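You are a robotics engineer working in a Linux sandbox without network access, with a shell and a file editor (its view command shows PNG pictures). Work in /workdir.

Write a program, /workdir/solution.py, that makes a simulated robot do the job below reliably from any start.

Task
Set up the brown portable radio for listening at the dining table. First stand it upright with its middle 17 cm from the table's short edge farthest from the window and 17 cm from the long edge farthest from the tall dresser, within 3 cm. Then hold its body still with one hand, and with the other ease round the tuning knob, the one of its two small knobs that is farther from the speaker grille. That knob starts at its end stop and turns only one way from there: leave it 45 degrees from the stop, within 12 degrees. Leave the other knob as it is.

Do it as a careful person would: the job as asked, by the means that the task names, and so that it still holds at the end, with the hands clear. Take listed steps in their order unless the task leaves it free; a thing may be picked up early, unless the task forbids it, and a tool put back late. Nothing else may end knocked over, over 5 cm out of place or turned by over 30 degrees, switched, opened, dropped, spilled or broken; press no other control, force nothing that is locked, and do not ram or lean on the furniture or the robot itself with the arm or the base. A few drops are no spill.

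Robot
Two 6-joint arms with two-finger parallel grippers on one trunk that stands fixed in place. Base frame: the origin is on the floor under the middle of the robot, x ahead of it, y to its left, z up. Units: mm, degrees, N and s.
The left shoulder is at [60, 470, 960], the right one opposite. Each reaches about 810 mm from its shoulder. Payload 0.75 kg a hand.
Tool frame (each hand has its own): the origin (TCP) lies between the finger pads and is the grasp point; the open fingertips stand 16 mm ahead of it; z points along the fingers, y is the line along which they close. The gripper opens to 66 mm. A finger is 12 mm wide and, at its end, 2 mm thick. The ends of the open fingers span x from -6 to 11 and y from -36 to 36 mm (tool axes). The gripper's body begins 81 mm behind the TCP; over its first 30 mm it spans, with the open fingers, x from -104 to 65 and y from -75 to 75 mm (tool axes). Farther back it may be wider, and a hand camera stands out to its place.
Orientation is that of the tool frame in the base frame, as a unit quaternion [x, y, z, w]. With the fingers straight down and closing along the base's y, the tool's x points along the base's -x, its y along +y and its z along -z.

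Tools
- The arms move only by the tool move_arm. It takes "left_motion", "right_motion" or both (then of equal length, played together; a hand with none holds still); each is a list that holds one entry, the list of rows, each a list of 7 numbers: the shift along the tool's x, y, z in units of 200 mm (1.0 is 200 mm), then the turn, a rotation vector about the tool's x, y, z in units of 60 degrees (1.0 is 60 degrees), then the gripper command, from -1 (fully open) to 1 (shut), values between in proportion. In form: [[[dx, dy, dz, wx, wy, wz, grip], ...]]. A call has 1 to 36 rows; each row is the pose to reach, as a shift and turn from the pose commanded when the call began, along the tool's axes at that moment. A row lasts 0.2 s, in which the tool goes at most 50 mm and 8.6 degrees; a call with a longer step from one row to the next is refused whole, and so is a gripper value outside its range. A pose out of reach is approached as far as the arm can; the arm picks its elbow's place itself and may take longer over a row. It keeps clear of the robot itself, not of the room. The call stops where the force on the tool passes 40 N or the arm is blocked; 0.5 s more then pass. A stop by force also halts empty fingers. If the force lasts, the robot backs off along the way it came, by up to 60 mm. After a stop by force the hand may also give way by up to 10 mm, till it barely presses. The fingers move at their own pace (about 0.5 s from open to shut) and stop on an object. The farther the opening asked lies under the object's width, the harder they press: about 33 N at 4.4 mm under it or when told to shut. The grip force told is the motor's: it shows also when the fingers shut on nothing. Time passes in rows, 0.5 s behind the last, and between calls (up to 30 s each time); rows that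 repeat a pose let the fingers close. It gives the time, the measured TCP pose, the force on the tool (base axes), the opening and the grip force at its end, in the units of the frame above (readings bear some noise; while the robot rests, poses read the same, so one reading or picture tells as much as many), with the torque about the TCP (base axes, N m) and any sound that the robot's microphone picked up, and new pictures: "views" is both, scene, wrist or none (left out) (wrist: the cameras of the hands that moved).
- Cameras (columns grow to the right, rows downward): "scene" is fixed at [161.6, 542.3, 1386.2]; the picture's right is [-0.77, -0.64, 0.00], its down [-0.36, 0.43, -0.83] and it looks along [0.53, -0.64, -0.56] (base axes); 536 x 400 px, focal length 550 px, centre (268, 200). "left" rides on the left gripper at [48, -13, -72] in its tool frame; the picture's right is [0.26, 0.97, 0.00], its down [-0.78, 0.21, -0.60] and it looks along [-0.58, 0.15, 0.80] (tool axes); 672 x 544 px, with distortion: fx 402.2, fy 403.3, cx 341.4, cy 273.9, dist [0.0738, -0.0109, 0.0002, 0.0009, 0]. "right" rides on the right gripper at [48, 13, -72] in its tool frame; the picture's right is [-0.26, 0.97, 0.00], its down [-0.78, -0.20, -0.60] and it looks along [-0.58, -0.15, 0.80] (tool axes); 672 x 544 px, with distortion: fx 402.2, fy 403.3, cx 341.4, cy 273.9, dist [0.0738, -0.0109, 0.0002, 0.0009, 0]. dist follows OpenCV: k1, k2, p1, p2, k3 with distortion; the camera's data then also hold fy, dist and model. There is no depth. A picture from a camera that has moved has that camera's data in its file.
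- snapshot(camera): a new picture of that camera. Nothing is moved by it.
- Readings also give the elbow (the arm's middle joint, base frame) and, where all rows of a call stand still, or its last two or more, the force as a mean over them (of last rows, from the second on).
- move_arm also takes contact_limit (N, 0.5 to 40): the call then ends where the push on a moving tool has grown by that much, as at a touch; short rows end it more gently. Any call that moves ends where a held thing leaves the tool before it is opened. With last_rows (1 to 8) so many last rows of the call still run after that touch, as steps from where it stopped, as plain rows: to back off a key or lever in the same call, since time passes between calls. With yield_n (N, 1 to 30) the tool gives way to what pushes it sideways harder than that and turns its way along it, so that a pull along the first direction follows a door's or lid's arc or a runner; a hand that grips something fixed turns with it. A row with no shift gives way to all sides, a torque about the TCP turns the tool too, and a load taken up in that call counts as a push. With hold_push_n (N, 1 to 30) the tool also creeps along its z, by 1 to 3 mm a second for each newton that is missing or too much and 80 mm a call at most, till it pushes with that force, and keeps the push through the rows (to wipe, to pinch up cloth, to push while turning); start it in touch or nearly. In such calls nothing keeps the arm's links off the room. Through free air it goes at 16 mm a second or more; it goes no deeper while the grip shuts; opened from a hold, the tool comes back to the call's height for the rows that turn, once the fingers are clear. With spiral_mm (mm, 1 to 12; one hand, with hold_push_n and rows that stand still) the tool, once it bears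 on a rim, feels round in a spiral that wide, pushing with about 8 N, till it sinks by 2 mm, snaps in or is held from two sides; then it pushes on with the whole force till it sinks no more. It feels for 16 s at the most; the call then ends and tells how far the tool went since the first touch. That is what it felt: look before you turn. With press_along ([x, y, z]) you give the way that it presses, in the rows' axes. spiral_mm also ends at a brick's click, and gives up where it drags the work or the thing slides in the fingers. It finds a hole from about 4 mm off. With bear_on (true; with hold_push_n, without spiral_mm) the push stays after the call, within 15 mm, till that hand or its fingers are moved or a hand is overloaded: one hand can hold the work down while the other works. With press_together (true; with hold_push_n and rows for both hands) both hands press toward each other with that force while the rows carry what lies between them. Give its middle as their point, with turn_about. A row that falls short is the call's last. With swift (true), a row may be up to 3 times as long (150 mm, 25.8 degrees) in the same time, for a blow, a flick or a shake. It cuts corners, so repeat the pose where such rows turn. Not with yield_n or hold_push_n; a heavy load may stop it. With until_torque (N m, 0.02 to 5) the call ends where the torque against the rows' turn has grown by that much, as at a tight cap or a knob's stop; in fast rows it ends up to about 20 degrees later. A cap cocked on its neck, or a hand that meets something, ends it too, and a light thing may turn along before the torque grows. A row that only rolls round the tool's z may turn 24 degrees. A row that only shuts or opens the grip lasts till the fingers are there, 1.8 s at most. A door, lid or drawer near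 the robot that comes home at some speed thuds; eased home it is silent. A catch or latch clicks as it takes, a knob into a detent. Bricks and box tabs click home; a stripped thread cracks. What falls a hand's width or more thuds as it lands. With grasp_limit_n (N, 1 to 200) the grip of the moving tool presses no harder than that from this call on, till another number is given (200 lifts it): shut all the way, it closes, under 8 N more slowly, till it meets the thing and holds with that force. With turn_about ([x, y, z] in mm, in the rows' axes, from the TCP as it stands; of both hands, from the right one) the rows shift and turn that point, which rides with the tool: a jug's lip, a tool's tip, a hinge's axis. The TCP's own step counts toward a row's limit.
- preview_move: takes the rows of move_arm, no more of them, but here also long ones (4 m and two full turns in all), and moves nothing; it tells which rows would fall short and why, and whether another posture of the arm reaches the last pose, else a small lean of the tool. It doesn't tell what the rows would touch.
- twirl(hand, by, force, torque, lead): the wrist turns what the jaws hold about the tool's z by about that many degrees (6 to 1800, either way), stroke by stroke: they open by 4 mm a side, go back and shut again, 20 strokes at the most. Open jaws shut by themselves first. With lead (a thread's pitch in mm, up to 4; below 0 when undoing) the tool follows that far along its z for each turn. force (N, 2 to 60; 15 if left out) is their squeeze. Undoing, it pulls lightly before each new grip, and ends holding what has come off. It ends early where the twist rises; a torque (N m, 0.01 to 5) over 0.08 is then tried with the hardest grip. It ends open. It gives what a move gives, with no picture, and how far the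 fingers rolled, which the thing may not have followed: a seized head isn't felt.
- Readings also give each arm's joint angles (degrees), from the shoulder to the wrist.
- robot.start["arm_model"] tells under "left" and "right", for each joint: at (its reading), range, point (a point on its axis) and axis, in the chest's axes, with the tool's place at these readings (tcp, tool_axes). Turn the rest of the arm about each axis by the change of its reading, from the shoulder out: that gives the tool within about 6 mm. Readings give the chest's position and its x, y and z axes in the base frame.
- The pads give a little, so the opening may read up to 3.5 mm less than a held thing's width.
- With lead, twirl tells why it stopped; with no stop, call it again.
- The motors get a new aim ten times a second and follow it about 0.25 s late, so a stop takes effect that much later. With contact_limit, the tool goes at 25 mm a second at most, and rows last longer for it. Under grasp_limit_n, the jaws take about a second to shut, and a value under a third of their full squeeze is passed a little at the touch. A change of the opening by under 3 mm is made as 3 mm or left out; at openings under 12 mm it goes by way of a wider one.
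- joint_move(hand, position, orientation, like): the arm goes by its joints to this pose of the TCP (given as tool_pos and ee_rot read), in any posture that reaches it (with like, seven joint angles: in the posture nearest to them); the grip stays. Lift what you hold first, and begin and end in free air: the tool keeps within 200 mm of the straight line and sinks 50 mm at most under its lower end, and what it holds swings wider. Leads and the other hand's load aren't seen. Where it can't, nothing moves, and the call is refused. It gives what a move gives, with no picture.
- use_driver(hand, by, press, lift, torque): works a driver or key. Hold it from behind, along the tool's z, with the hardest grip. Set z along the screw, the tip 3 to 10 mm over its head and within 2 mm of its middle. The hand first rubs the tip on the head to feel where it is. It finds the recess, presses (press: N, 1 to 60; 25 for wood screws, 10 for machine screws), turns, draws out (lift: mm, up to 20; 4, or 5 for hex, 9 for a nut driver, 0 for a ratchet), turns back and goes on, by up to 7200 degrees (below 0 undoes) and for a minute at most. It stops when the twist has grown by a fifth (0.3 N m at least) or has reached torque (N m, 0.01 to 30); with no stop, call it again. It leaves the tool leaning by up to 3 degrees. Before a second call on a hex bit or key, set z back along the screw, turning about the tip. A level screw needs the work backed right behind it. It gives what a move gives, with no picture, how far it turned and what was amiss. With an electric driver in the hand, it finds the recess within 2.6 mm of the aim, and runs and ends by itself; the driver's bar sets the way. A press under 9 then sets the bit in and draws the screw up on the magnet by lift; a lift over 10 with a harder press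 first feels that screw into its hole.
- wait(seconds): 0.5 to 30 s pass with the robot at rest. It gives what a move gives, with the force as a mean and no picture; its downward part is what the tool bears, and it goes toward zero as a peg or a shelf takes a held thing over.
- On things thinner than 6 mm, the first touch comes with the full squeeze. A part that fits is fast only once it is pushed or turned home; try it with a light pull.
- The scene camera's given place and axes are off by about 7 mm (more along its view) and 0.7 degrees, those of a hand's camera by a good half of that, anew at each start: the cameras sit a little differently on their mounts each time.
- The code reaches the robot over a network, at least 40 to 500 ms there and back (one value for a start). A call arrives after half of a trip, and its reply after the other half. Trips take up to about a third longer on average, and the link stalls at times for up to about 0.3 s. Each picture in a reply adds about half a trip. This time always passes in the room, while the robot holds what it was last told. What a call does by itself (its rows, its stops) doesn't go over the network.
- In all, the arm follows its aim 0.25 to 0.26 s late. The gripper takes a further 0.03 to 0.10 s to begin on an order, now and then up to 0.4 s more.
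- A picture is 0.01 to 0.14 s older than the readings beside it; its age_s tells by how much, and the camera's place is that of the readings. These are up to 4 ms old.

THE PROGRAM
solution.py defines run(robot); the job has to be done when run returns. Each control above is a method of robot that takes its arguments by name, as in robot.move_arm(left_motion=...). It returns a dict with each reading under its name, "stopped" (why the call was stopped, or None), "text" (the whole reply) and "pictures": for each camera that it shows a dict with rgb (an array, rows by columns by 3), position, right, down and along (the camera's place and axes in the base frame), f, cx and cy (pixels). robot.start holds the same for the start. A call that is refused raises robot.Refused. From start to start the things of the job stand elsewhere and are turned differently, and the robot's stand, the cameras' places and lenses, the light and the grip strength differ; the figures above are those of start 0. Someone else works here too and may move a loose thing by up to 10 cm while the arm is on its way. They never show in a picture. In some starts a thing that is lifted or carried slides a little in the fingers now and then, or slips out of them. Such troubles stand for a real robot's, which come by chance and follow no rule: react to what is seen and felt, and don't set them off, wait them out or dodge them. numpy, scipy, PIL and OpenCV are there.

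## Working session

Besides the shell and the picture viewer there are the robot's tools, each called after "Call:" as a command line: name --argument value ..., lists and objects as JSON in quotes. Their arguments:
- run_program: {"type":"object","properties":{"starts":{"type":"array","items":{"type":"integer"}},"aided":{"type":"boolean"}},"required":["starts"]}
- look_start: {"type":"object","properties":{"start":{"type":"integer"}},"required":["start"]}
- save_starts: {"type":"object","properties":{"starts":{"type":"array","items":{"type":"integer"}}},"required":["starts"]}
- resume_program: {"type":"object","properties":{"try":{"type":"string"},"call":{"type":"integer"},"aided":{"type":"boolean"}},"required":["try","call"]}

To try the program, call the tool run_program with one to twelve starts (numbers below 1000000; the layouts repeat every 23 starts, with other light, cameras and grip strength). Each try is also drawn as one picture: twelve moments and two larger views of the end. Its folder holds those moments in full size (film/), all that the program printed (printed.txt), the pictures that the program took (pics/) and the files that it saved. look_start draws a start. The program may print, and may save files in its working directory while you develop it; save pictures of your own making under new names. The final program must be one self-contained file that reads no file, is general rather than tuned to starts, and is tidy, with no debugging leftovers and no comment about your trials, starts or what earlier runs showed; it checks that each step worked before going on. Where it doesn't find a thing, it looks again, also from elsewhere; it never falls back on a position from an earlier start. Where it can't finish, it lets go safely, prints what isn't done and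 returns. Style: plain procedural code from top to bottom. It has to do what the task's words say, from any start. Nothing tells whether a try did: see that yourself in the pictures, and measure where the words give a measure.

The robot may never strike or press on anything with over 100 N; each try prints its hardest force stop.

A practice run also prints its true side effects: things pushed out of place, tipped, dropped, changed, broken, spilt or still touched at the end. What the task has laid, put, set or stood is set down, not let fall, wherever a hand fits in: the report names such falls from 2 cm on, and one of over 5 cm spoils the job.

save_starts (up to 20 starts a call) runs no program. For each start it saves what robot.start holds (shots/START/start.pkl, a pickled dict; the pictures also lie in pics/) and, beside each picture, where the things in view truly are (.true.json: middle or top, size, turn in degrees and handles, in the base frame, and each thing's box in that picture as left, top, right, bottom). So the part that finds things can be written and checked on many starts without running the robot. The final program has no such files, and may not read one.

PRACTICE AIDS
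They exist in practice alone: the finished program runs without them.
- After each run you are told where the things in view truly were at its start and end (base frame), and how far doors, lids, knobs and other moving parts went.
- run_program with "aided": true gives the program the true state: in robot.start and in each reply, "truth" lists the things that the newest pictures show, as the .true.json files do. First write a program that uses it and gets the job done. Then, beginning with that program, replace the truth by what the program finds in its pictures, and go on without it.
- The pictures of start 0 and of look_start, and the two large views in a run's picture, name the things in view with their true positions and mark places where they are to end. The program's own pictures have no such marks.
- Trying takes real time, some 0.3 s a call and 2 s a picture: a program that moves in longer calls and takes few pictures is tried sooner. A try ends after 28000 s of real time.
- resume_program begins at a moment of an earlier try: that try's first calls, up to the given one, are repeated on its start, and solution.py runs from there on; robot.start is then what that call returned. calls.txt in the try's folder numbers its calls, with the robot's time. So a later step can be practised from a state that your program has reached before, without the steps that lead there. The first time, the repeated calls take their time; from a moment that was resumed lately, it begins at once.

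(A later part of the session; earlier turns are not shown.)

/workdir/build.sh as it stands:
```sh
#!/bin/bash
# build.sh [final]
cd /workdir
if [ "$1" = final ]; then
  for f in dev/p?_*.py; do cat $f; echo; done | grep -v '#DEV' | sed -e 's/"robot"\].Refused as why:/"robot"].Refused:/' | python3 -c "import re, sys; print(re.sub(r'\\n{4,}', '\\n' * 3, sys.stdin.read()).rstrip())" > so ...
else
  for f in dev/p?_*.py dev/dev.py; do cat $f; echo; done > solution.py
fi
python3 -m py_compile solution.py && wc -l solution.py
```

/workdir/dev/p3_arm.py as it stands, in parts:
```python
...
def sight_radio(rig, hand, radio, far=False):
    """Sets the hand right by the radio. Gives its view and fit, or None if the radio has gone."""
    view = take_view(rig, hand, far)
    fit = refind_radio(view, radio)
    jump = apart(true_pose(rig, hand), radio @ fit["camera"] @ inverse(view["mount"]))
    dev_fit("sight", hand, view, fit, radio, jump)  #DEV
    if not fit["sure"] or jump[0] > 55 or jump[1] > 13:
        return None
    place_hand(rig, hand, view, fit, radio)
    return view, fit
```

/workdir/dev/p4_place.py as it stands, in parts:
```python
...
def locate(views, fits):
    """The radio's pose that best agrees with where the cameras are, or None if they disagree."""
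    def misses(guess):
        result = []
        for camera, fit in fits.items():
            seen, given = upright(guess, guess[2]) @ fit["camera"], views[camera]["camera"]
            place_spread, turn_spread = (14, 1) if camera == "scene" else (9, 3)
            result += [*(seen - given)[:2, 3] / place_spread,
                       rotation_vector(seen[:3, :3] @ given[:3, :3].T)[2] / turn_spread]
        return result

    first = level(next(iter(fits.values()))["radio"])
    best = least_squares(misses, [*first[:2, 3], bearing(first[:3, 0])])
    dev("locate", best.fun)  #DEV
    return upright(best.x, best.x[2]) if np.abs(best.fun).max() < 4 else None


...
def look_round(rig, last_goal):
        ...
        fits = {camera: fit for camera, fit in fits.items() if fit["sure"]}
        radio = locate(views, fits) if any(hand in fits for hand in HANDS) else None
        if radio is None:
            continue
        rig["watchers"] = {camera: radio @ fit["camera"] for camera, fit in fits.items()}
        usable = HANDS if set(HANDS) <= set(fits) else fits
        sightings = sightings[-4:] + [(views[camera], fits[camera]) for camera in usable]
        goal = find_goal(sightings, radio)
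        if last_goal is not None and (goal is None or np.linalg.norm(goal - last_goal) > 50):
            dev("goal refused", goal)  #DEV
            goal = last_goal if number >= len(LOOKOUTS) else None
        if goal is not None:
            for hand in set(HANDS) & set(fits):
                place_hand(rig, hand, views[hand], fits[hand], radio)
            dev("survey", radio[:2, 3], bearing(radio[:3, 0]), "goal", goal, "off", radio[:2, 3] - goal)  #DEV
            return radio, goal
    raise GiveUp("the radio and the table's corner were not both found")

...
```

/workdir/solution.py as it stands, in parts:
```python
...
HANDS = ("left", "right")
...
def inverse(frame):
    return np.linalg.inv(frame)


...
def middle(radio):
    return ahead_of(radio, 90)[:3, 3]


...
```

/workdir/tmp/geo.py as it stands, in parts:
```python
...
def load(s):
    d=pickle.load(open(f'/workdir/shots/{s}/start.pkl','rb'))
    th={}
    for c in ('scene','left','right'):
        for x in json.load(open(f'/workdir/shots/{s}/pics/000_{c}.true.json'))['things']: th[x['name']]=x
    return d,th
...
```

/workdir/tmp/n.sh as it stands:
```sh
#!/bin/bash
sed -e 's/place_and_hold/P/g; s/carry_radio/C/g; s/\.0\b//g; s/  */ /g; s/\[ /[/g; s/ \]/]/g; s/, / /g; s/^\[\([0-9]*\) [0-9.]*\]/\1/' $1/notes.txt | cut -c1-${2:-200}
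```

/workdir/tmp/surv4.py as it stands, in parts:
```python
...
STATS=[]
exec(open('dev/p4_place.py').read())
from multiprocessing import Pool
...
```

```bash
cd /workdir && python3 - <<'EOF'
def sub(path, old, new):
    s=open(path).read()
    assert s.count(old)==1, (path, old, s.count(old))
    open(path,'w').write(s.replace(old,new))
P='dev/p4_place.py'
sub(P, '''    """The radio's pose that best agrees with where the cameras are, or None if they disagree."""
''', '''    """The radio's pose that best agrees with all cameras, or None if they disagree.

    A hand's camera may point some degrees amiss, so its view is trusted only close to it.
    """
''')
sub(P, '''            place_spread, turn_spread = (14, 1) if camera == "scene" else (9, 3)
            result += [*(seen - given)[:2, 3] / place_spread,
''', '''            share, turn_spread = (1.0, 1.3) if camera == "scene" else (0.3, 3.0)
            trusted = np.r_[share * middle(inverse(fit["camera"])), 1]
            result += [*((seen - given) @ trusted)[:2] / 12,
''')
sub(P, '''        if last_goal is not None and (goal is None or np.linalg.norm(goal - last_goal) > 50):
''', '''        leeway = 50 + 12 * number
        if last_goal is not None and (goal is None or np.linalg.norm(goal - last_goal) > leeway):
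''')
EOF
./build.sh final && python3 - <<'EOF'
import sys, pickle; sys.path.insert(0,'/workdir')
import numpy as np
from solution import *
R=[r for r in pickle.load(open('tmp/looks.pkl','rb')) if any(h in r['cams'] for h in HANDS)]
E=[np.linalg.norm(locate({c:{'camera':g} for c,(g,f) in r['cams'].items()},{c:f for c,(g,f) in r['cams'].items()})[:2,3]-r['T'][:2]) for r in R]
print(np.percentile(E,[50,90,97,100]))
print(max(len(l) for l in open('solution.py').read().splitlines()))
EOF
diff tmp/final_v1.py solution.py
```

```text
1115 solution.py
[ 6.96578654 18.113246   22.39500744 29.71723498]
104
561a562,566
> def cut_short(rig):
>     """Whether the last move ended early: by a stop, or where an arm could reach no farther."""
>     return bool(rig["now"]["stopped"]) or "out of reach" in rig["now"]["text"]
> 
> 
564,566c569,570
<     stopped = rig["now"].get("stopped")
<     rig["aims"][hand] = read_pose(rig, hand) if stopped else aim
<     if free or stopped:
---
>     rig["aims"][hand] = read_pose(rig, hand) if cut_short(rig) else aim
>     if free or cut_short(rig):
578c582
<     """Commands each hand through its list of poses; tells why the call was stopped, if it was."""
---
>     """Commands each hand through its list of poses; tells whether the move was cut short."""
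587c591
<     return rig["now"]["stopped"]
---
>     return cut_short(rig)
591c595
<     """Runs the hands through true poses; tells why the call was stopped, if it was.
---
>     """Runs the hands through true poses; tells whether the move was cut short.
615c619
<     """Moves the hands straight to their goals, with a soft start and end."""
---
>     """Moves the hands straight to their goals, starting and ending softly; tells if cut short."""
622,625c626,628
<         stopped = play(rig, paths, push)
<         if stopped:
<             return stopped
<     return None
---
>         if play(rig, paths, push):
>             return True
>     return False
665,666c668,669
< def swing_to(rig, hand, tool, turned_over):
<     """Goes by the joints, with the wrist turned over or not; tells whether that was possible."""
---
> def swing_to(rig, hand, tool, bend):
>     """Goes by the joints, with the wrist bent down about that far; tells whether it got there."""
668,671c671,672
<     (swing, rise, elbow), (bend, roll) = arm_angles(hand, reading), wrist_angles(hand, reading)
<     if turned_over:
<         bend, roll = -bend, roll % 360 - 180
<     like = np.array([-SIDE[hand] * swing, 90 - rise, 0, elbow, roll, bend, -roll]).tolist()
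---
>     swing, rise, elbow = arm_angles(hand, reading)
>     like = np.array([-SIDE[hand] * swing, 90 - rise, 0, elbow, 0, bend, 0]).tolist()
679c680
<     return not rig["now"]["stopped"]
---
>     return not cut_short(rig)
732c733,736
<     """The radio's pose that best agrees with where the cameras are, or None if they disagree."""
---
>     """The radio's pose that best agrees with all cameras, or None if they disagree.
> 
>     A hand's camera may point some degrees amiss, so its view is trusted only close to it.
>     """
737,738c741,743
<             place_spread, turn_spread = (14, 1) if camera == "scene" else (9, 3)
<             result += [*(seen - given)[:2, 3] / place_spread,
---
>             share, turn_spread = (1.0, 1.3) if camera == "scene" else (0.3, 3.0)
>             trusted = np.r_[share * middle(inverse(fit["camera"])), 1]
>             result += [*((seen - given) @ trusted)[:2] / 12,
747c752
< def find_goal(views, cameras, radio):
---
> def find_goal(sightings, radio):
749,750c754
<     usable = HANDS if set(HANDS) <= set(cameras) else cameras
<     corner = find_corner([(views[camera], cameras[camera]) for camera in usable], radio)
---
>     corner = find_corner([(view, radio @ fit["camera"]) for view, fit in sightings], radio)
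757,758c761,762
<     The table stays put, so the goal has to agree with the last look, which also serves if the
<     table's edges show from no lookout.
---
>     The table's edges may show from different lookouts. It stays put, so the goal has to agree
>     with the last look, which also serves if they show from none.
760a765
>     sightings = []
771,772c776,780
<         goal = find_goal(views, rig["watchers"], radio)
<         if last_goal is not None and (goal is None or np.linalg.norm(goal - last_goal) > 50):
---
>         usable = HANDS if set(HANDS) <= set(fits) else fits
>         sightings = sightings[-4:] + [(views[camera], fits[camera]) for camera in usable]
>         goal = find_goal(sightings, radio)
>         leeway = 50 + 12 * number
>         if last_goal is not None and (goal is None or np.linalg.norm(goal - last_goal) > leeway):
826,827c834,835
<     for aside in range(5, 61, 5):
<         eye = turn(Z, -aside * SIDE[hand]) @ [-230, 0, 340]
---
>     for aside, farther in grid(np.arange(5, 66, 5), [0, 50, 100]):
>         eye = turn(Z, -aside * SIDE[hand]) @ [-230 - farther, 0, 340]
831,832c839,841
<         choices.append((strain(hand, tool) + abs(aside - 35), aside, tool))
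<     return min(choices)[2]
---
>         if wanted[0] > 0.2:
>             choices.append((strain(hand, tool) + abs(aside - 35) + farther / 4, aside, farther, tool))
>     return min(choices)[-1]
840,841c849
<     if not reach(rig, {hand: looking_pose(rig, hand, radio, grip)}, within=25):
<         return False
---
>     reach(rig, {hand: looking_pose(rig, hand, radio, grip)}, within=25)
955c963,964
<     turned_away = max(abs(bearing(radio[:3, 0]) - 27) - 35, 0)
---
>     yaw = bearing(radio[:3, 0])
>     turned_away = max(yaw - bearing(radio[:3, 3] - SHOULDER["left"]) - 104, -8 - yaw, 0)
1007a1017,1021
> def above_knob(back, above):
>     """The right hand held level before the radio, so that its wrist is well bent up."""
>     return pose(turn(Y, -90) @ FINGERS_DOWN, TUNING_KNOB + [-back, 0, above])
> 
> 
1009,1013c1023,1025
<     """Brings the right hand before the radio with its wrist turned over, which the knob needs."""
<     for back, above in ((130, 220), (100, 200), (130, 110)):
<         if swing_to(rig, "right", radio @ shifted(knob_pose(0, back), above * Z), True):
<             break
<     else:
---
>     """Brings the right hand before the radio with its wrist bent up; tells if it sees the radio."""
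>     places = ((100, 220), (70, 220), (130, 180))
>     if not any(swing_to(rig, "right", radio @ above_knob(*place), -50) for place in places):
1065,1066c1077,1078
<         glide(rig, {"right": radio @ shifted(knob_pose(0, 130), 220 * Z)})
<         swing_to(rig, "right", lookout_pose("right", LOOKOUTS[0]), False)
---
>         glide(rig, {"right": radio @ above_knob(100, 220)})
>         swing_to(rig, "right", lookout_pose("right", LOOKOUTS[0]), 90)
```

```bash
cd /workdir && for d in runs/025_*; do echo "$d: $(bash tmp/n.sh $d 230 | grep -A4 "looking" | grep -E "looking|sight" | sed 's/seen off.*\] \[.*\] \[/ jump [/; s/^[0-9]* //' | tr '\n' ' ')"; done | cut -c1-420; for d in runs/025_*; do bash tmp/n.sh $d 230 | grep -E "swing_to<come|twist_knob<tune" | sed 's/err.*gap//' | tr '\n' ' '; echo; done
```

```text
runs/025_start153: looking [0. 35. 0.] sight left sure 98 0.88  jump [5.2 1.5] looking [0. 35. 0.] sight right sure 123 0.98  jump [5. 1.] looking [44.8 65. 50.] sight left sure 93 0.89  jump [9.3 1.8] 
runs/025_start176: looking [0. 35. 0.] sight left sure 94 0.84  jump [10.3 1.8] looking [0. 35. 0.] sight right sure 121 0.97  jump [6.6 1.3] looking [0. 35. 0.] sight right sure 110 0.87  jump [8. 2.2] looking [0. 35. 0.] sight right sure 114 0.89  jump [16. 2.2] looking [0. 35. 0.] sight right sure 107 0.87  jump [1.9 2.] looking [37.5 60. 50.] sight left sure 108 0.86  jump [4.4 0.4] 
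runs/025_start199: looking [0. 35. 0.] sight left sure 95 0.86  jump [4.6 1.8] looking [0. 35. 0.] sight right sure 118 0.95  jump [6.8 1.5] looking [44.9 65. 50.] sight left sure 88 0.87  jump [17.9 0.8] 
runs/025_start245: looking [0. 35. 0.] sight left sure 92 0.81  jump [10. 1.7] looking [0. 35. 0.] sight right sure 122 0.98  jump [10.4 1.4] looking [50. 60. 100.] sight left sure 107 0.84  jump [17.3 1.5] 
runs/025_start46: looking [0. 35. 0.] sight left sure 93 0.85  jump [45.2 3.4] looking [10. 45. 0.] sight left sure 95 0.82  jump [7.8 1.1] 
runs/025_start52: looking [12.5 35. 50.] sight right sure 114 0.91  jump [6.7 0.4] looking [0. 35. 0.] sight right sure 106 0.90  jump [12.7 2.1] looking [5.3 40. 0.] sight left sure 105 0.89  jump [4.9 0.9] 
runs/025_start58: looking [0. 35. 0.] sight left sure 97 0.87  jump [1.2 1.1] looking [22.5 45. 50.] sight left sure 110 0.88  jump [14.8 1.8] 
runs/025_start59: looking [5.6 40. 0.] sight right sure 108 0.85  jump [16.6 0.5] looking [0. 35. 0.] sight right sure 102 0.91  jump [4.7 3.] looking [22.5 45. 50.] sight left sure 105 0.85  jump [7.1 1.1] 
runs/025_start61: looking [0. 35. 0.] sight left sure 92 0.83  jump [3. 1.5] looking [2.4 35. 0.] sight right sure 118 0.95  jump [7. 1.] looking [42.5 65. 50.] sight left sure 81 0.88  jump [4.2 0.6] 
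runs/025_start63: looking [0. 35. 0.] sight left sure 101 0.92  jump [4.3 1.4] looking [0. 35. 0.] sight left sure 94 0.82  jump [6.3 1.5] 
runs/025_start75: looking [15.2 35. 50.] sight right sure 115 0.95  jump [9.4 0.5] looking [0. 35. 0.] sight right sure 105 0.92  jump [10.5 2.6] looking [6.5 40. 0.] sight left sure 98 0.85  jump [4.1 0.7] 
runs/025_start84: looking [0. 35. 0.] sight left sure 93 0.85  jump [4. 2.1] looking [0. 35. 0.] sight right sure 123 0.99  jump [4.7 1.1] looking [49.2 55. 100.] sight left sure 108 0.85  jump [7.4 1.3] 
119 twist_knob<tune r n=23 [458. -254. 820.]  27 q [18 30 135 -25 -53 34]  
219 twist_knob<tune r n=23 [446. -253. 820.]  27 q [24 29 138 -9 -52 30]  
117 twist_knob<tune r n=23 [465. -264. 820.]  27 q [19 29 136 -22 -51 33]  
123 twist_knob<tune r n=23 [475. -259. 820.]  27 q [17 31 132 -31 -50 37]  
78 twist_knob<tune r n=23 [528. -2. 824.]  27 q [38 50 83 -47 -26 62]  
114 twist_knob<tune r n=23 [451. -108. 823.]  27 q [47 34 121 23 -43 16]  
71 twist_knob<tune r n=23 [441. -183. 822.]  27 q [40 29 133 18 -49 22]  
121 twist_knob<tune r n=23 [447. -186. 821.]  27 q [39 29 133 7 -48 24]  
109 twist_knob<tune r n=23 [449. -256. 819.]  27 q [22 30 137 -15 -53 31]  
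74 twist_knob<tune r n=23 [561. 25. 818.]  27 q [44 55 72 -27 -15 50]  
115 twist_knob<tune r n=23 [456. -112. 824.]  27 q [46 34 121 22 -42 15]  
113 twist_knob<tune r n=23 [465. -259. 820.]  27 q [19 29 136 -22 -51 33]  
```

```bash
cd /workdir && cat tmp/jump.py | head -30; python3 - <<'EOF'
import glob,re,numpy as np
J=[]
for d in sorted(glob.glob('runs/01[4-8]_*')+glob.glob('runs/025_*')):
    first={}
    try: lines=open(d+'/notes.txt').read().splitlines()
    except: continue
    for l in lines:
        if ' survey ' in l: first={'left':1,'right':1}
        m=re.search(r'sight (left|right) (sure|UNSURE).*\[\s*([\d.]+)\s+([\d.]+)\s*\]\s*$',l)
        if m and first.pop(m[1],None): J.append((float(m[3]),float(m[4]),m[1],m[2],d))
J.sort(reverse=True)
print(len(J)); [print(j) for j in J[:10]]
print(np.percentile([j[0] for j in J],[50,90,99]), max(j[1] for j in J))
EOF
```

```text
import sys,pickle,re,numpy as np
sys.path.insert(0,'/workdir')
src=open('dev/p0_head.py').read()+open('dev/p1_see.py').read()+open('dev/p2_table.py').read()+open('dev/p3_arm.py').read()
exec(src)
np.set_printoptions(precision=1,suppress=True)
for d in sys.argv[1:]:
    log=pickle.load(open(d+'/log.pkl','rb'))
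    for e in log:
        if e['tag']=='sight' and 'right' in e['pictures'] and e['r']['right_joint angles'][5]<0 and e['fit']['sure']:
            rig={'now':e['r']}
            tool=e['radio']@e['fit']['camera']@inverse(e['mount'])
            used=e['camera']@inverse(e['mount'])
            print(d[-11:],e['call'],'vs raw',np.array(apart(read_pose(rig,'right'),tool)),'vs used',np.array(apart(used,tool)),e['fit']['front'])
            break
224
(47.5, 2.7, 'left', 'sure', 'runs/018_start128')
(45.2, 3.4, 'left', 'sure', 'runs/025_start46')
(35.1, 5.4, 'left', 'sure', 'runs/014_start11')
(27.1, 6.7, 'left', 'sure', 'runs/018_start126')
(26.9, 3.5, 'left', 'sure', 'runs/017_start100')
(25.9, 6.6, 'right', 'UNSURE', 'runs/015_start19')
(25.4, 3.5, 'left', 'sure', 'runs/017_start100')
(25.0, 3.8, 'right', 'sure', 'runs/017_start103')
(24.9, 5.9, 'right', 'UNSURE', 'runs/017_start111')
(24.0, 4.5, 'left', 'sure', 'runs/014_start11')
[ 8.15 18.35 33.26] 8.0
```

```bash
cd /workdir && sed -i 's/jump\[0\] > 55 or jump\[1\] > 13/jump[0] > 70 or jump[1] > 13/' dev/p3_arm.py && ./build.sh final && grep -n "jump\[0\]" solution.py && cp solution.py tmp/final_v2.py
```

```text
1115 solution.py
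718:    if not fit["sure"] or jump[0] > 70 or jump[1] > 13:
```

Call:
run_program --starts '[300,301,302,303,304,305,306,307,308,309,310,311]' --aided false

```text
start 300: the program ran to its end; ended at 206 s after 123 calls; force stops 0; side effects: none; picture: runs/026_start300/film.png
truly, at the start (base frame, mm): radio middle [523.0, -64.0, 856.0], turned -90.0 degrees; dining table top [1061.0, 283.0, 760.0], turned -135.0 degrees; radio tuning knob middle [472.0, -163.0, 816.0], turned to 0.0 degrees (shut 0.0, open 270.0); radio volume knob middle [472.0, -116.0, 816.0], turned to 0.0 degrees (shut 0.0, open 270.0); cordless phone middle [738.0, -322.0, 773.0], turned -95.0 degrees
truly, at the end (base frame, mm): radio middle [454.0, 65.0, 856.0], turned -63.0 degrees; radio tuning knob middle [453.0, -47.0, 816.0], turned to 44.9 degrees (shut 0.0, open 270.0)
truly, parts that move: radio tuning knob turns from 0 (shut) to 270 (open) degrees: 0 at the start, 0 to 44.9 on the way, 44.9 at the end; radio volume knob turns from 0 (shut) to 270 (open) degrees: 0 at the start, 0 to 0 on the way, 0 at the end
Done: the radio stands 9 mm from its place, with its tuning knob turned.

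start 301: the program ran to its end; ended at 163 s after 90 calls; force stops 0; side effects: none; picture: runs/026_start301/film.png
truly, at the start (base frame, mm): radio middle [600.0, -22.0, 856.0], turned -90.0 degrees; dining table top [1061.0, 283.0, 760.0], turned -135.0 degrees; radio tuning knob middle [548.0, -121.0, 816.0], turned to 0.0 degrees (shut 0.0, open 270.0); radio volume knob middle [548.0, -74.0, 816.0], turned to 0.0 degrees (shut 0.0, open 270.0)
truly, at the end (base frame, mm): radio middle [455.0, 81.0, 856.0], turned -49.0 degrees; radio tuning knob middle [481.0, -27.0, 816.0], turned to 44.8 degrees (shut 0.0, open 270.0)
truly, parts that move: radio tuning knob turns from 0 (shut) to 270 (open) degrees: 0 at the start, 0 to 44.8 on the way, 44.8 at the end; radio volume knob turns from 0 (shut) to 270 (open) degrees: 0 at the start, 0 to 0 on the way, 0 at the end
Done: the radio stands 6 mm from its place, with its tuning knob turned.

start 302: the program ran to its end; ended at 147 s after 85 calls; force stops 0; side effects: none; picture: runs/026_start302/film.png
truly, at the start (base frame, mm): radio middle [477.0, 183.0, 856.0], turned -90.0 degrees; dining table top [1096.0, 318.0, 760.0], turned -135.0 degrees; radio tuning knob middle [426.0, 84.0, 816.0], turned to 0.0 degrees (shut 0.0, open 270.0); radio volume knob middle [426.0, 131.0, 816.0], turned to 0.0 degrees (shut 0.0, open 270.0)
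truly, at the end (base frame, mm): radio middle [496.0, 105.0, 856.0], turned -57.0 degrees; dining table top [1096.0, 318.0, 760.0], turned -135.0 degrees; radio tuning knob middle [507.0, -6.0, 816.0], turned to 43.7 degrees (shut 0.0, open 270.0)
truly, parts that move: radio tuning knob turns from 0 (shut) to 270 (open) degrees: 0 at the start, 0 to 43.7 on the way, 43.7 at the end; radio volume knob turns from 0 (shut) to 270 (open) degrees: 0 at the start, 0 to 0 on the way, 0 at the end
Done: the radio stands 7 mm from its place, with its tuning knob turned.

start 303: the program ran to its end; ended at 142 s after 83 calls; force stops 0; side effects: none; picture: runs/026_start303/film.png
truly, at the start (base frame, mm): radio middle [531.0, 116.0, 856.0], turned -90.0 degrees; dining table top [1061.0, 283.0, 760.0], turned -135.0 degrees; radio tuning knob middle [480.0, 17.0, 816.0], turned to 0.0 degrees (shut 0.0, open 270.0); radio volume knob middle [480.0, 64.0, 816.0], turned to 0.0 degrees (shut 0.0, open 270.0)
truly, at the end (base frame, mm): radio middle [452.0, 75.0, 856.0], turned -74.0 degrees; radio tuning knob middle [430.0, -34.0, 816.0], turned to 46.4 degrees (shut 0.0, open 270.0)
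truly, parts that move: radio tuning knob turns from 0 (shut) to 270 (open) degrees: 0 at the start, 0 to 46.4 on the way, 46.4 at the end; radio volume knob turns from 0 (shut) to 270 (open) degrees: 0 at the start, 0 to 0 on the way, 0 at the end
Done: the radio stands 4 mm from its place, with its tuning knob turned.

start 304: the program ran to its end; ended at 160 s after 84 calls; force stops 0; side effects: none; picture: runs/026_start304/film.png
truly, at the start (base frame, mm): radio middle [520.0, -13.0, 856.0], turned -90.0 degrees; dining table top [1061.0, 283.0, 760.0], turned -135.0 degrees; radio tuning knob middle [468.0, -112.0, 816.0], turned to 0.0 degrees (shut 0.0, open 270.0); radio volume knob middle [468.0, -65.0, 816.0], turned to 0.0 degrees (shut 0.0, open 270.0)
truly, at the end (base frame, mm): radio middle [452.0, 80.0, 856.0], turned -63.0 degrees; dining table top [1061.0, 283.0, 760.0], turned -135.0 degrees; radio tuning knob middle [451.0, -31.0, 816.0], turned to 45.0 degrees (shut 0.0, open 270.0)
truly, parts that move: radio tuning knob turns from 0 (shut) to 270 (open) degrees: 0 at the start, 0 to 45 on the way, 45 at the end; radio volume knob turns from 0 (shut) to 270 (open) degrees: 0 at the start, 0 to 0 on the way, 0 at the end
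Done: the radio stands 5 mm from its place, with its tuning knob turned.

start 305: the program ran to its end; ended at 217 s after 117 calls; force stops 0; side effects: none; picture: runs/026_start305/film.png
truly, at the start (base frame, mm): radio middle [455.0, 110.0, 856.0], turned -90.0 degrees; radio tuning knob middle [404.0, 11.0, 816.0], turned to 0.0 degrees (shut 0.0, open 270.0); radio volume knob middle [404.0, 58.0, 816.0], turned to 0.0 degrees (shut 0.0, open 270.0)
truly, at the end (base frame, mm): radio middle [461.0, 7.0, 856.0], turned -67.0 degrees; radio tuning knob middle [453.0, -104.0, 816.0], turned to 44.0 degrees (shut 0.0, open 270.0)
truly, parts that move: radio tuning knob turns from 0 (shut) to 270 (open) degrees: 0 at the start, 0 to 44 on the way, 44 at the end; radio volume knob turns from 0 (shut) to 270 (open) degrees: 0 at the start, 0 to 0 on the way, 0 at the end
Done: the radio stands 6 mm from its place, with its tuning knob turned.

start 306: the program ran to its end; ended at 174 s after 87 calls; force stops 0; side effects: none; picture: runs/026_start306/film.png
truly, at the start (base frame, mm): radio middle [455.0, -18.0, 856.0], turned -90.0 degrees; dining table top [1061.0, 283.0, 760.0], turned -135.0 degrees; radio tuning knob middle [404.0, -116.0, 816.0], turned to 0.0 degrees (shut 0.0, open 270.0); radio volume knob middle [404.0, -70.0, 816.0], turned to 0.0 degrees (shut 0.0, open 270.0)
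truly, at the end (base frame, mm): radio middle [451.0, 78.0, 856.0], turned -54.0 degrees; dining table top [1061.0, 283.0, 760.0], turned -135.0 degrees; radio tuning knob middle [468.0, -32.0, 816.0], turned to 46.0 degrees (shut 0.0, open 270.0)
truly, parts that move: radio tuning knob turns from 0 (shut) to 270 (open) degrees: 0 at the start, 0 to 46 on the way, 46 at the end; radio volume knob turns from 0 (shut) to 270 (open) degrees: 0 at the start, 0 to 0 on the way, 0 at the end
Done: the radio stands 7 mm from its place, with its tuning knob turned.

start 307: the program ran to its end; ended at 139 s after 90 calls; force stops 0; side effects: none; picture: runs/026_start307/film.png
truly, at the start (base frame, mm): radio middle [523.0, 237.0, 856.0], turned -90.0 degrees; dining table top [1096.0, 318.0, 760.0], turned -135.0 degrees; radio tuning knob middle [472.0, 138.0, 816.0], turned to 0.0 degrees (shut 0.0, open 270.0); radio volume knob middle [472.0, 185.0, 816.0], turned to 0.0 degrees (shut 0.0, open 270.0)
truly, at the end (base frame, mm): radio middle [488.0, 98.0, 856.0], turned -71.0 degrees; radio tuning knob middle [473.0, -12.0, 816.0], turned to 46.3 degrees (shut 0.0, open 270.0)
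truly, parts that move: radio tuning knob turns from 0 (shut) to 270 (open) degrees: 0 at the start, 0 to 46.3 on the way, 46.3 at the end; radio volume knob turns from 0 (shut) to 270 (open) degrees: 0 at the start, 0 to 0 on the way, 0 at the end
Done: the radio stands 9 mm from its place, with its tuning knob turned.

start 308: the program ran to its end; ended at 133 s after 83 calls; force stops 0; side effects: none; picture: runs/026_start308/film.png
truly, at the start (base frame, mm): radio middle [456.0, -1.0, 856.0], turned -90.0 degrees; dining table top [1131.0, 212.0, 760.0], turned -135.0 degrees; radio tuning knob middle [405.0, -100.0, 816.0], turned to 0.0 degrees (shut 0.0, open 270.0); radio volume knob middle [405.0, -53.0, 816.0], turned to 0.0 degrees (shut 0.0, open 270.0)
truly, at the end (base frame, mm): radio middle [522.0, 10.0, 856.0], turned -62.0 degrees; dining table top [1131.0, 212.0, 760.0], turned -135.0 degrees; radio tuning knob middle [522.0, -102.0, 816.0], turned to 42.7 degrees (shut 0.0, open 270.0)
truly, parts that move: radio tuning knob turns from 0 (shut) to 270 (open) degrees: 0 at the start, 0 to 42.7 on the way, 42.7 at the end; radio volume knob turns from 0 (shut) to 270 (open) degrees: 0 at the start, 0 to 0.3 on the way, 0.1 at the end
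Done: the radio stands 7 mm from its place, with its tuning knob turned.

start 309: the program ran to its end; ended at 186 s after 126 calls; force stops 0; side effects: none; picture: runs/026_start309/film.png
truly, at the start (base frame, mm): radio middle [600.0, 216.0, 856.0], turned -90.0 degrees; dining table top [1061.0, 283.0, 760.0], turned -135.0 degrees; radio tuning knob middle [549.0, 118.0, 816.0], turned to 0.0 degrees (shut 0.0, open 270.0); radio volume knob middle [549.0, 164.0, 816.0], turned to 0.0 degrees (shut 0.0, open 270.0); cordless phone middle [728.0, -91.0, 773.0], turned -95.0 degrees
truly, at the end (base frame, mm): radio middle [462.0, 73.0, 856.0], turned -73.0 degrees; radio tuning knob middle [442.0, -37.0, 816.0], turned to 45.5 degrees (shut 0.0, open 270.0)
truly, parts that move: radio tuning knob turns from 0 (shut) to 270 (open) degrees: 0 at the start, 0 to 45.5 on the way, 45.5 at the end; radio volume knob turns from 0 (shut) to 270 (open) degrees: 0 at the start, 0 to 0 on the way, 0 at the end
Done: the radio stands 6 mm from its place, with its tuning knob turned.

start 310: the program ran to its end; ended at 155 s after 90 calls; force stops 0; side effects: none; picture: runs/026_start310/film.png
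truly, at the start (base frame, mm): radio middle [581.0, -3.0, 856.0], turned -90.0 degrees; dining table top [1096.0, 247.0, 760.0], turned -135.0 degrees; radio tuning knob middle [529.0, -102.0, 816.0], turned to 0.0 degrees (shut 0.0, open 270.0); radio volume knob middle [529.0, -55.0, 816.0], turned to 0.0 degrees (shut 0.0, open 270.0)
truly, at the end (base frame, mm): radio middle [486.0, 42.0, 856.0], turned -56.0 degrees; radio tuning knob middle [499.0, -69.0, 816.0], turned to 44.2 degrees (shut 0.0, open 270.0)
truly, parts that move: radio tuning knob turns from 0 (shut) to 270 (open) degrees: 0 at the start, 0 to 44.2 on the way, 44.2 at the end; radio volume knob turns from 0 (shut) to 270 (open) degrees: 0 at the start, 0 to 0 on the way, 0 at the end
Done: the radio stands 6 mm from its place, with its tuning knob turned.

start 311: the program ran to its end; ended at 139 s after 84 calls; force stops 0; side effects: none; picture: runs/026_start311/film.png
truly, at the start (base frame, mm): radio middle [537.0, -1.0, 856.0], turned -90.0 degrees; dining table top [1061.0, 141.0, 760.0], turned -135.0 degrees; radio tuning knob middle [485.0, -100.0, 816.0], turned to 0.0 degrees (shut 0.0, open 270.0); radio volume knob middle [485.0, -53.0, 816.0], turned to 0.0 degrees (shut 0.0, open 270.0)
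truly, at the end (base frame, mm): radio middle [456.0, -68.0, 856.0], turned -77.0 degrees; radio tuning knob middle [428.0, -176.0, 816.0], turned to 45.7 degrees (shut 0.0, open 270.0); radio volume knob middle [418.0, -131.0, 816.0], turned to 0.0 degrees (shut 0.0, open 270.0)
truly, parts that move: radio tuning knob turns from 0 (shut) to 270 (open) degrees: 0 at the start, 0 to 45.7 on the way, 45.7 at the end; radio volume knob turns from 0 (shut) to 270 (open) degrees: 0 at the start, 0 to 0 on the way, 0 at the end
Done: the radio stands 1 mm from its place, with its tuning knob turned.
```

Call:
run_program --starts '[312,313,314,315,316,317,318,319,320,321,322,337]' --aided false

```text
start 312: the program ran to its end; ended at 147 s after 87 calls; force stops 0; side effects: none; picture: runs/027_start312/film.png
truly, at the start (base frame, mm): radio middle [544.0, 23.0, 856.0], turned -90.0 degrees; dining table top [1061.0, 142.0, 760.0], turned -135.0 degrees; radio tuning knob middle [493.0, -75.0, 816.0], turned to 0.0 degrees (shut 0.0, open 270.0); radio volume knob middle [493.0, -29.0, 816.0], turned to 0.0 degrees (shut 0.0, open 270.0)
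truly, at the end (base frame, mm): radio middle [460.0, -75.0, 856.0], turned -82.0 degrees; radio tuning knob middle [422.0, -179.0, 816.0], turned to 44.6 degrees (shut 0.0, open 270.0); radio volume knob middle [416.0, -133.0, 816.0], turned to 0.0 degrees (shut 0.0, open 270.0)
truly, parts that move: radio tuning knob turns from 0 (shut) to 270 (open) degrees: 0 at the start, 0 to 44.6 on the way, 44.6 at the end; radio volume knob turns from 0 (shut) to 270 (open) degrees: 0 at the start, 0 to 0 on the way, 0 at the end
Done: the radio stands 8 mm from its place, with its tuning knob turned.

start 313: the program ran to its end; ended at 198 s after 112 calls; force stops 0; side effects: none; picture: runs/027_start313/film.png
truly, at the start (base frame, mm): radio middle [521.0, 199.0, 856.0], turned -90.0 degrees; dining table top [1061.0, 283.0, 760.0], turned -135.0 degrees; radio tuning knob middle [470.0, 101.0, 816.0], turned to 0.0 degrees (shut 0.0, open 270.0); radio volume knob middle [470.0, 147.0, 816.0], turned to 0.0 degrees (shut 0.0, open 270.0)
truly, at the end (base frame, mm): radio middle [457.0, 74.0, 856.0], turned -67.0 degrees; radio tuning knob middle [447.0, -37.0, 816.0], turned to 42.0 degrees (shut 0.0, open 270.0)
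truly, parts that move: radio tuning knob turns from 0 (shut) to 270 (open) degrees: 0 at the start, 0 to 47.8 on the way, 42 at the end; radio volume knob turns from 0 (shut) to 270 (open) degrees: 0 at the start, 0 to 5.8 on the way, 0 at the end
Done: the radio stands 3 mm from its place, with its tuning knob turned.

start 314: the program ran to its end; ended at 315 s after 185 calls; force stops 0; side effects: none; picture: runs/027_start314/film.png
truly, at the start (base frame, mm): radio middle [567.0, 22.0, 856.0], turned -90.0 degrees; dining table top [1061.0, 71.0, 760.0], turned -135.0 degrees; radio tuning knob middle [516.0, -77.0, 816.0], turned to 0.0 degrees (shut 0.0, open 270.0); radio volume knob middle [516.0, -30.0, 816.0], turned to 0.0 degrees (shut 0.0, open 270.0)
truly, at the end (base frame, mm): radio middle [454.0, -136.0, 856.0], turned -74.0 degrees; dining table top [1061.0, 71.0, 760.0], turned -135.0 degrees; radio tuning knob middle [433.0, -245.0, 816.0], turned to 46.0 degrees (shut 0.0, open 270.0); radio volume knob middle [419.0, -200.0, 816.0], turned to 0.0 degrees (shut 0.0, open 270.0)
truly, parts that move: radio tuning knob turns from 0 (shut) to 270 (open) degrees: 0 at the start, 0 to 46 on the way, 46 at the end; radio volume knob turns from 0 (shut) to 270 (open) degrees: 0 at the start, 0 to 0 on the way, 0 at the end
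Done: the radio stands 3 mm from its place, with its tuning knob turned.

start 315: the program ran to its end; ended at 141 s after 89 calls; force stops 0; side effects: none; picture: runs/027_start315/film.png
truly, at the start (base frame, mm): radio middle [636.0, 171.0, 856.0], turned -90.0 degrees; dining table top [1096.0, 318.0, 760.0], turned -135.0 degrees; radio tuning knob middle [585.0, 72.0, 816.0], turned to 0.0 degrees (shut 0.0, open 270.0); radio volume knob middle [585.0, 119.0, 816.0], turned to 0.0 degrees (shut 0.0, open 270.0)
truly, at the end (base frame, mm): radio middle [485.0, 112.0, 856.0], turned -64.0 degrees; radio tuning knob middle [481.0, 0.0, 816.0], turned to 45.5 degrees (shut 0.0, open 270.0)
truly, parts that move: radio tuning knob turns from 0 (shut) to 270 (open) degrees: 0 at the start, 0 to 45.5 on the way, 45.5 at the end; radio volume knob turns from 0 (shut) to 270 (open) degrees: 0 at the start, 0 to 0 on the way, 0 at the end
Done: the radio stands 3 mm from its place, with its tuning knob turned.

start 316: the program ran to its end; ended at 139 s after 90 calls; force stops 0; side effects: none; picture: runs/027_start316/film.png
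truly, at the start (base frame, mm): radio middle [523.0, 28.0, 856.0], turned -90.0 degrees; dining table top [1131.0, 354.0, 760.0], turned -135.0 degrees; radio tuning knob middle [471.0, -71.0, 816.0], turned to 0.0 degrees (shut 0.0, open 270.0); radio volume knob middle [471.0, -24.0, 816.0], turned to 0.0 degrees (shut 0.0, open 270.0)
truly, at the end (base frame, mm): radio middle [529.0, 140.0, 856.0], turned -45.0 degrees; radio tuning knob middle [562.0, 34.0, 816.0], turned to 44.2 degrees (shut 0.0, open 270.0)
truly, parts that move: radio tuning knob turns from 0 (shut) to 270 (open) degrees: 0 at the start, 0 to 46 on the way, 44.2 at the end; radio volume knob turns from 0 (shut) to 270 (open) degrees: 0 at the start, 0 to 0 on the way, 0 at the end
Done: the radio stands 5 mm from its place, with its tuning knob turned.

start 317: the program ran to its end; ended at 132 s after 88 calls; force stops 0; side effects: none; picture: runs/027_start317/film.png
truly, at the start (base frame, mm): radio middle [571.0, 215.0, 856.0], turned -90.0 degrees; dining table top [1096.0, 318.0, 760.0], turned -135.0 degrees; radio tuning knob middle [519.0, 116.0, 816.0], turned to 0.0 degrees (shut 0.0, open 270.0); radio volume knob middle [519.0, 163.0, 816.0], turned to 0.0 degrees (shut 0.0, open 270.0)
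truly, at the end (base frame, mm): radio middle [484.0, 109.0, 856.0], turned -68.0 degrees; radio tuning knob middle [473.0, -2.0, 816.0], turned to 45.3 degrees (shut 0.0, open 270.0)
truly, parts that move: radio tuning knob turns from 0 (shut) to 270 (open) degrees: 0 at the start, 0 to 45.3 on the way, 45.3 at the end; radio volume knob turns from 0 (shut) to 270 (open) degrees: 0 at the start, 0 to 0 on the way, 0 at the end
Done: the radio stands 3 mm from its place, with its tuning knob turned.

start 318: the program ran to its end; ended at 165 s after 88 calls; force stops 0; side effects: none; picture: runs/027_start318/film.png
truly, at the start (base frame, mm): radio middle [384.0, 69.0, 856.0], turned -90.0 degrees; dining table top [1061.0, 283.0, 760.0], turned -135.0 degrees; radio tuning knob middle [333.0, -30.0, 816.0], turned to 0.0 degrees (shut 0.0, open 270.0); radio volume knob middle [333.0, 17.0, 816.0], turned to 0.0 degrees (shut 0.0, open 270.0); cordless phone middle [751.0, -115.0, 773.0], turned -95.0 degrees
truly, at the end (base frame, mm): radio middle [466.0, 76.0, 856.0], turned -65.0 degrees; dining table top [1061.0, 283.0, 760.0], turned -135.0 degrees; radio tuning knob middle [461.0, -35.0, 816.0], turned to 44.8 degrees (shut 0.0, open 270.0)
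truly, parts that move: radio tuning knob turns from 0 (shut) to 270 (open) degrees: 0 at the start, 0 to 44.8 on the way, 44.8 at the end; radio volume knob turns from 0 (shut) to 270 (open) degrees: 0 at the start, 0 to 0 on the way, 0 at the end
Done: the radio stands 12 mm from its place, with its tuning knob turned.

start 319: the program ran to its end; ended at 132 s after 87 calls; force stops 0; side effects: none; picture: runs/027_start319/film.png
truly, at the start (base frame, mm): radio middle [554.0, 153.0, 856.0], turned -90.0 degrees; dining table top [1096.0, 318.0, 760.0], turned -135.0 degrees; radio tuning knob middle [503.0, 55.0, 816.0], turned to 0.0 degrees (shut 0.0, open 270.0); radio volume knob middle [503.0, 101.0, 816.0], turned to 0.0 degrees (shut 0.0, open 270.0)
truly, at the end (base frame, mm): radio middle [498.0, 107.0, 856.0], turned -73.0 degrees; dining table top [1096.0, 318.0, 760.0], turned -135.0 degrees; radio tuning knob middle [478.0, -3.0, 816.0], turned to 46.0 degrees (shut 0.0, open 270.0)
truly, parts that move: radio tuning knob turns from 0 (shut) to 270 (open) degrees: 0 at the start, 0 to 46 on the way, 46 at the end; radio volume knob turns from 0 (shut) to 270 (open) degrees: 0 at the start, 0 to 0 on the way, 0 at the end
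Done: the radio stands 9 mm from its place, with its tuning knob turned.

start 320: the program ran to its end; ended at 155 s after 85 calls; force stops 0; side effects: none; picture: runs/027_start320/film.png
truly, at the start (base frame, mm): radio middle [503.0, 191.0, 856.0], turned -90.0 degrees; radio tuning knob middle [451.0, 92.0, 816.0], turned to 0.0 degrees (shut 0.0, open 270.0); radio volume knob middle [451.0, 139.0, 816.0], turned to 0.0 degrees (shut 0.0, open 270.0)
truly, at the end (base frame, mm): radio middle [458.0, 69.0, 856.0], turned -67.0 degrees; dining table top [1061.0, 283.0, 760.0], turned -135.0 degrees; radio tuning knob middle [448.0, -42.0, 816.0], turned to 45.3 degrees (shut 0.0, open 270.0)
truly, parts that move: radio tuning knob turns from 0 (shut) to 270 (open) degrees: 0 at the start, 0 to 45.3 on the way, 45.3 at the end; radio volume knob turns from 0 (shut) to 270 (open) degrees: 0 at the start, 0 to 0 on the way, 0 at the end
Done: the radio stands 4 mm from its place, with its tuning knob turned.

start 321: the program ran to its end; ended at 148 s after 85 calls; force stops 0; side effects: none; picture: runs/027_start321/film.png
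truly, at the start (base frame, mm): radio middle [568.0, 91.0, 856.0], turned -90.0 degrees; dining table top [1061.0, 283.0, 760.0], turned -135.0 degrees; radio tuning knob middle [517.0, -8.0, 816.0], turned to 0.0 degrees (shut 0.0, open 270.0); radio volume knob middle [517.0, 39.0, 816.0], turned to 0.0 degrees (shut 0.0, open 270.0)
truly, at the end (base frame, mm): radio middle [454.0, 74.0, 856.0], turned -68.0 degrees; radio tuning knob middle [443.0, -37.0, 816.0], turned to 44.4 degrees (shut 0.0, open 270.0)
truly, parts that move: radio tuning knob turns from 0 (shut) to 270 (open) degrees: 0 at the start, 0 to 44.4 on the way, 44.4 at the end; radio volume knob turns from 0 (shut) to 270 (open) degrees: 0 at the start, 0 to 0 on the way, 0 at the end
Done: the radio stands 1 mm from its place, with its tuning knob turned.

start 322: the program ran to its end; ended at 182 s after 115 calls; force stops 0; side effects: none; picture: runs/027_start322/film.png
truly, at the start (base frame, mm): radio middle [600.0, 59.0, 856.0], turned -90.0 degrees; dining table top [1096.0, 318.0, 760.0], turned -135.0 degrees; radio tuning knob middle [548.0, -40.0, 816.0], turned to 0.0 degrees (shut 0.0, open 270.0); radio volume knob middle [548.0, 7.0, 816.0], turned to 0.0 degrees (shut 0.0, open 270.0)
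truly, at the end (base frame, mm): radio middle [493.0, 106.0, 856.0], turned -90.0 degrees; dining table top [1096.0, 318.0, 760.0], turned -135.0 degrees; radio tuning knob middle [441.0, 8.0, 816.0], turned to 44.6 degrees (shut 0.0, open 270.0)
truly, parts that move: radio tuning knob turns from 0 (shut) to 270 (open) degrees: 0 at the start, 0 to 44.6 on the way, 44.6 at the end; radio volume knob turns from 0 (shut) to 270 (open) degrees: 0 at the start, 0 to 0 on the way, 0 at the end
Done: the radio stands 6 mm from its place, with its tuning knob turned.

start 337: the program ran to its end; ended at 346 s after 211 calls; force stops 0; side effects: none; picture: runs/027_start337/film.png
truly, at the start (base frame, mm): radio middle [567.0, 22.0, 856.0], turned -90.0 degrees; dining table top [1061.0, 71.0, 760.0], turned -135.0 degrees; radio tuning knob middle [516.0, -77.0, 816.0], turned to 0.0 degrees (shut 0.0, open 270.0); radio volume knob middle [516.0, -30.0, 816.0], turned to 0.0 degrees (shut 0.0, open 270.0)
truly, at the end (base frame, mm): radio middle [466.0, -131.0, 856.0], turned -48.0 degrees; radio tuning knob middle [494.0, -238.0, 816.0], turned to 45.2 degrees (shut 0.0, open 270.0)
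truly, parts that move: radio tuning knob turns from 0 (shut) to 270 (open) degrees: 0 at the start, 0 to 45.2 on the way, 45.2 at the end; radio volume knob turns from 0 (shut) to 270 (open) degrees: 0 at the start, 0 to 0 on the way, 0 at the end
Done: the radio stands 8 mm from its place, with its tuning knob turned.
```

```bash
cd /workdir && ls runs | tail -30 && cmp solution.py tmp/final_v2.py && echo same && cat runs/027_start313/calls.txt | cut -c1-220 | tail -80
```

```text
025_start58
025_start59
025_start61
025_start63
025_start75
025_start84
026_start300
026_start301
026_start302
026_start303
026_start304
026_start305
026_start306
026_start307
026_start308
026_start309
026_start310
026_start311
027_start312
027_start313
027_start314
027_start315
027_start316
027_start317
027_start318
027_start319
027_start320
027_start321
027_start322
027_start337
same
33 51.5 s move_arm
34 53.1 s move_arm
35 54.7 s move_arm
36 56.3 s move_arm
37 57.9 s move_arm
38 59.5 s move_arm
39 61.3 s move_arm
40 63.9 s move_arm
41 65.9 s move_arm
42 70.1 s move_arm
43 70.4 s snapshot
44 70.8 s snapshot
45 71.3 s snapshot
46 76.3 s move_arm
47 76.6 s snapshot
48 79.5 s move_arm
49 81.3 s move_arm
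50 81.6 s snapshot
51 84.5 s move_arm
52 84.8 s snapshot
53 86.5 s move_arm
54 88.3 s move_arm
55 90.1 s move_arm
56 91.8 s move_arm
57 93.2 s move_arm
58 97.1 s joint_move
59 99.8 s move_arm
60 100.1 s snapshot
61 103.7 s move_arm
62 104.0 s snapshot
63 108.0 s move_arm
64 109.6 s move_arm
65 109.9 s snapshot
66 112.0 s move_arm
67 113.6 s move_arm
68 113.9 s snapshot
69 116.7 s move_arm
70 118.3 s move_arm
71 119.9 s move_arm
72 122.3 s move_arm
73 125.5 s move_arm
74 125.8 s snapshot
75 129.8 s move_arm
76 131.5 s move_arm
77 131.7 s snapshot
78 133.7 s move_arm
79 135.4 s move_arm
80 135.6 s snapshot
81 138.5 s move_arm
82 140.1 s move_arm
83 141.7 s move_arm
84 143.1 s move_arm
85 148.9 s move_arm
86 150.1 s move_arm
87 152.5 s move_arm
88 155.7 s move_arm
89 156.0 s snapshot
90 158.2 s move_arm
91 158.5 s snapshot
92 160.5 s move_arm
93 160.8 s snapshot
94 163.5 s move_arm
95 165.0 s move_arm
96 166.8 s move_arm
97 168.2 s move_arm
98 170.6 s move_arm
99 172.4 s move_arm
100 172.7 s snapshot
101 175.8 s move_arm
102 178.6 s move_arm
103 182.6 s joint_move
104 184.2 s move_arm
105 185.8 s move_arm
106 188.1 s move_arm
107 190.7 s move_arm
108 192.5 s move_arm
109 196.5 s move_arm
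110 196.8 s snapshot
111 197.3 s snapshot
112 197.9 s snapshot
```

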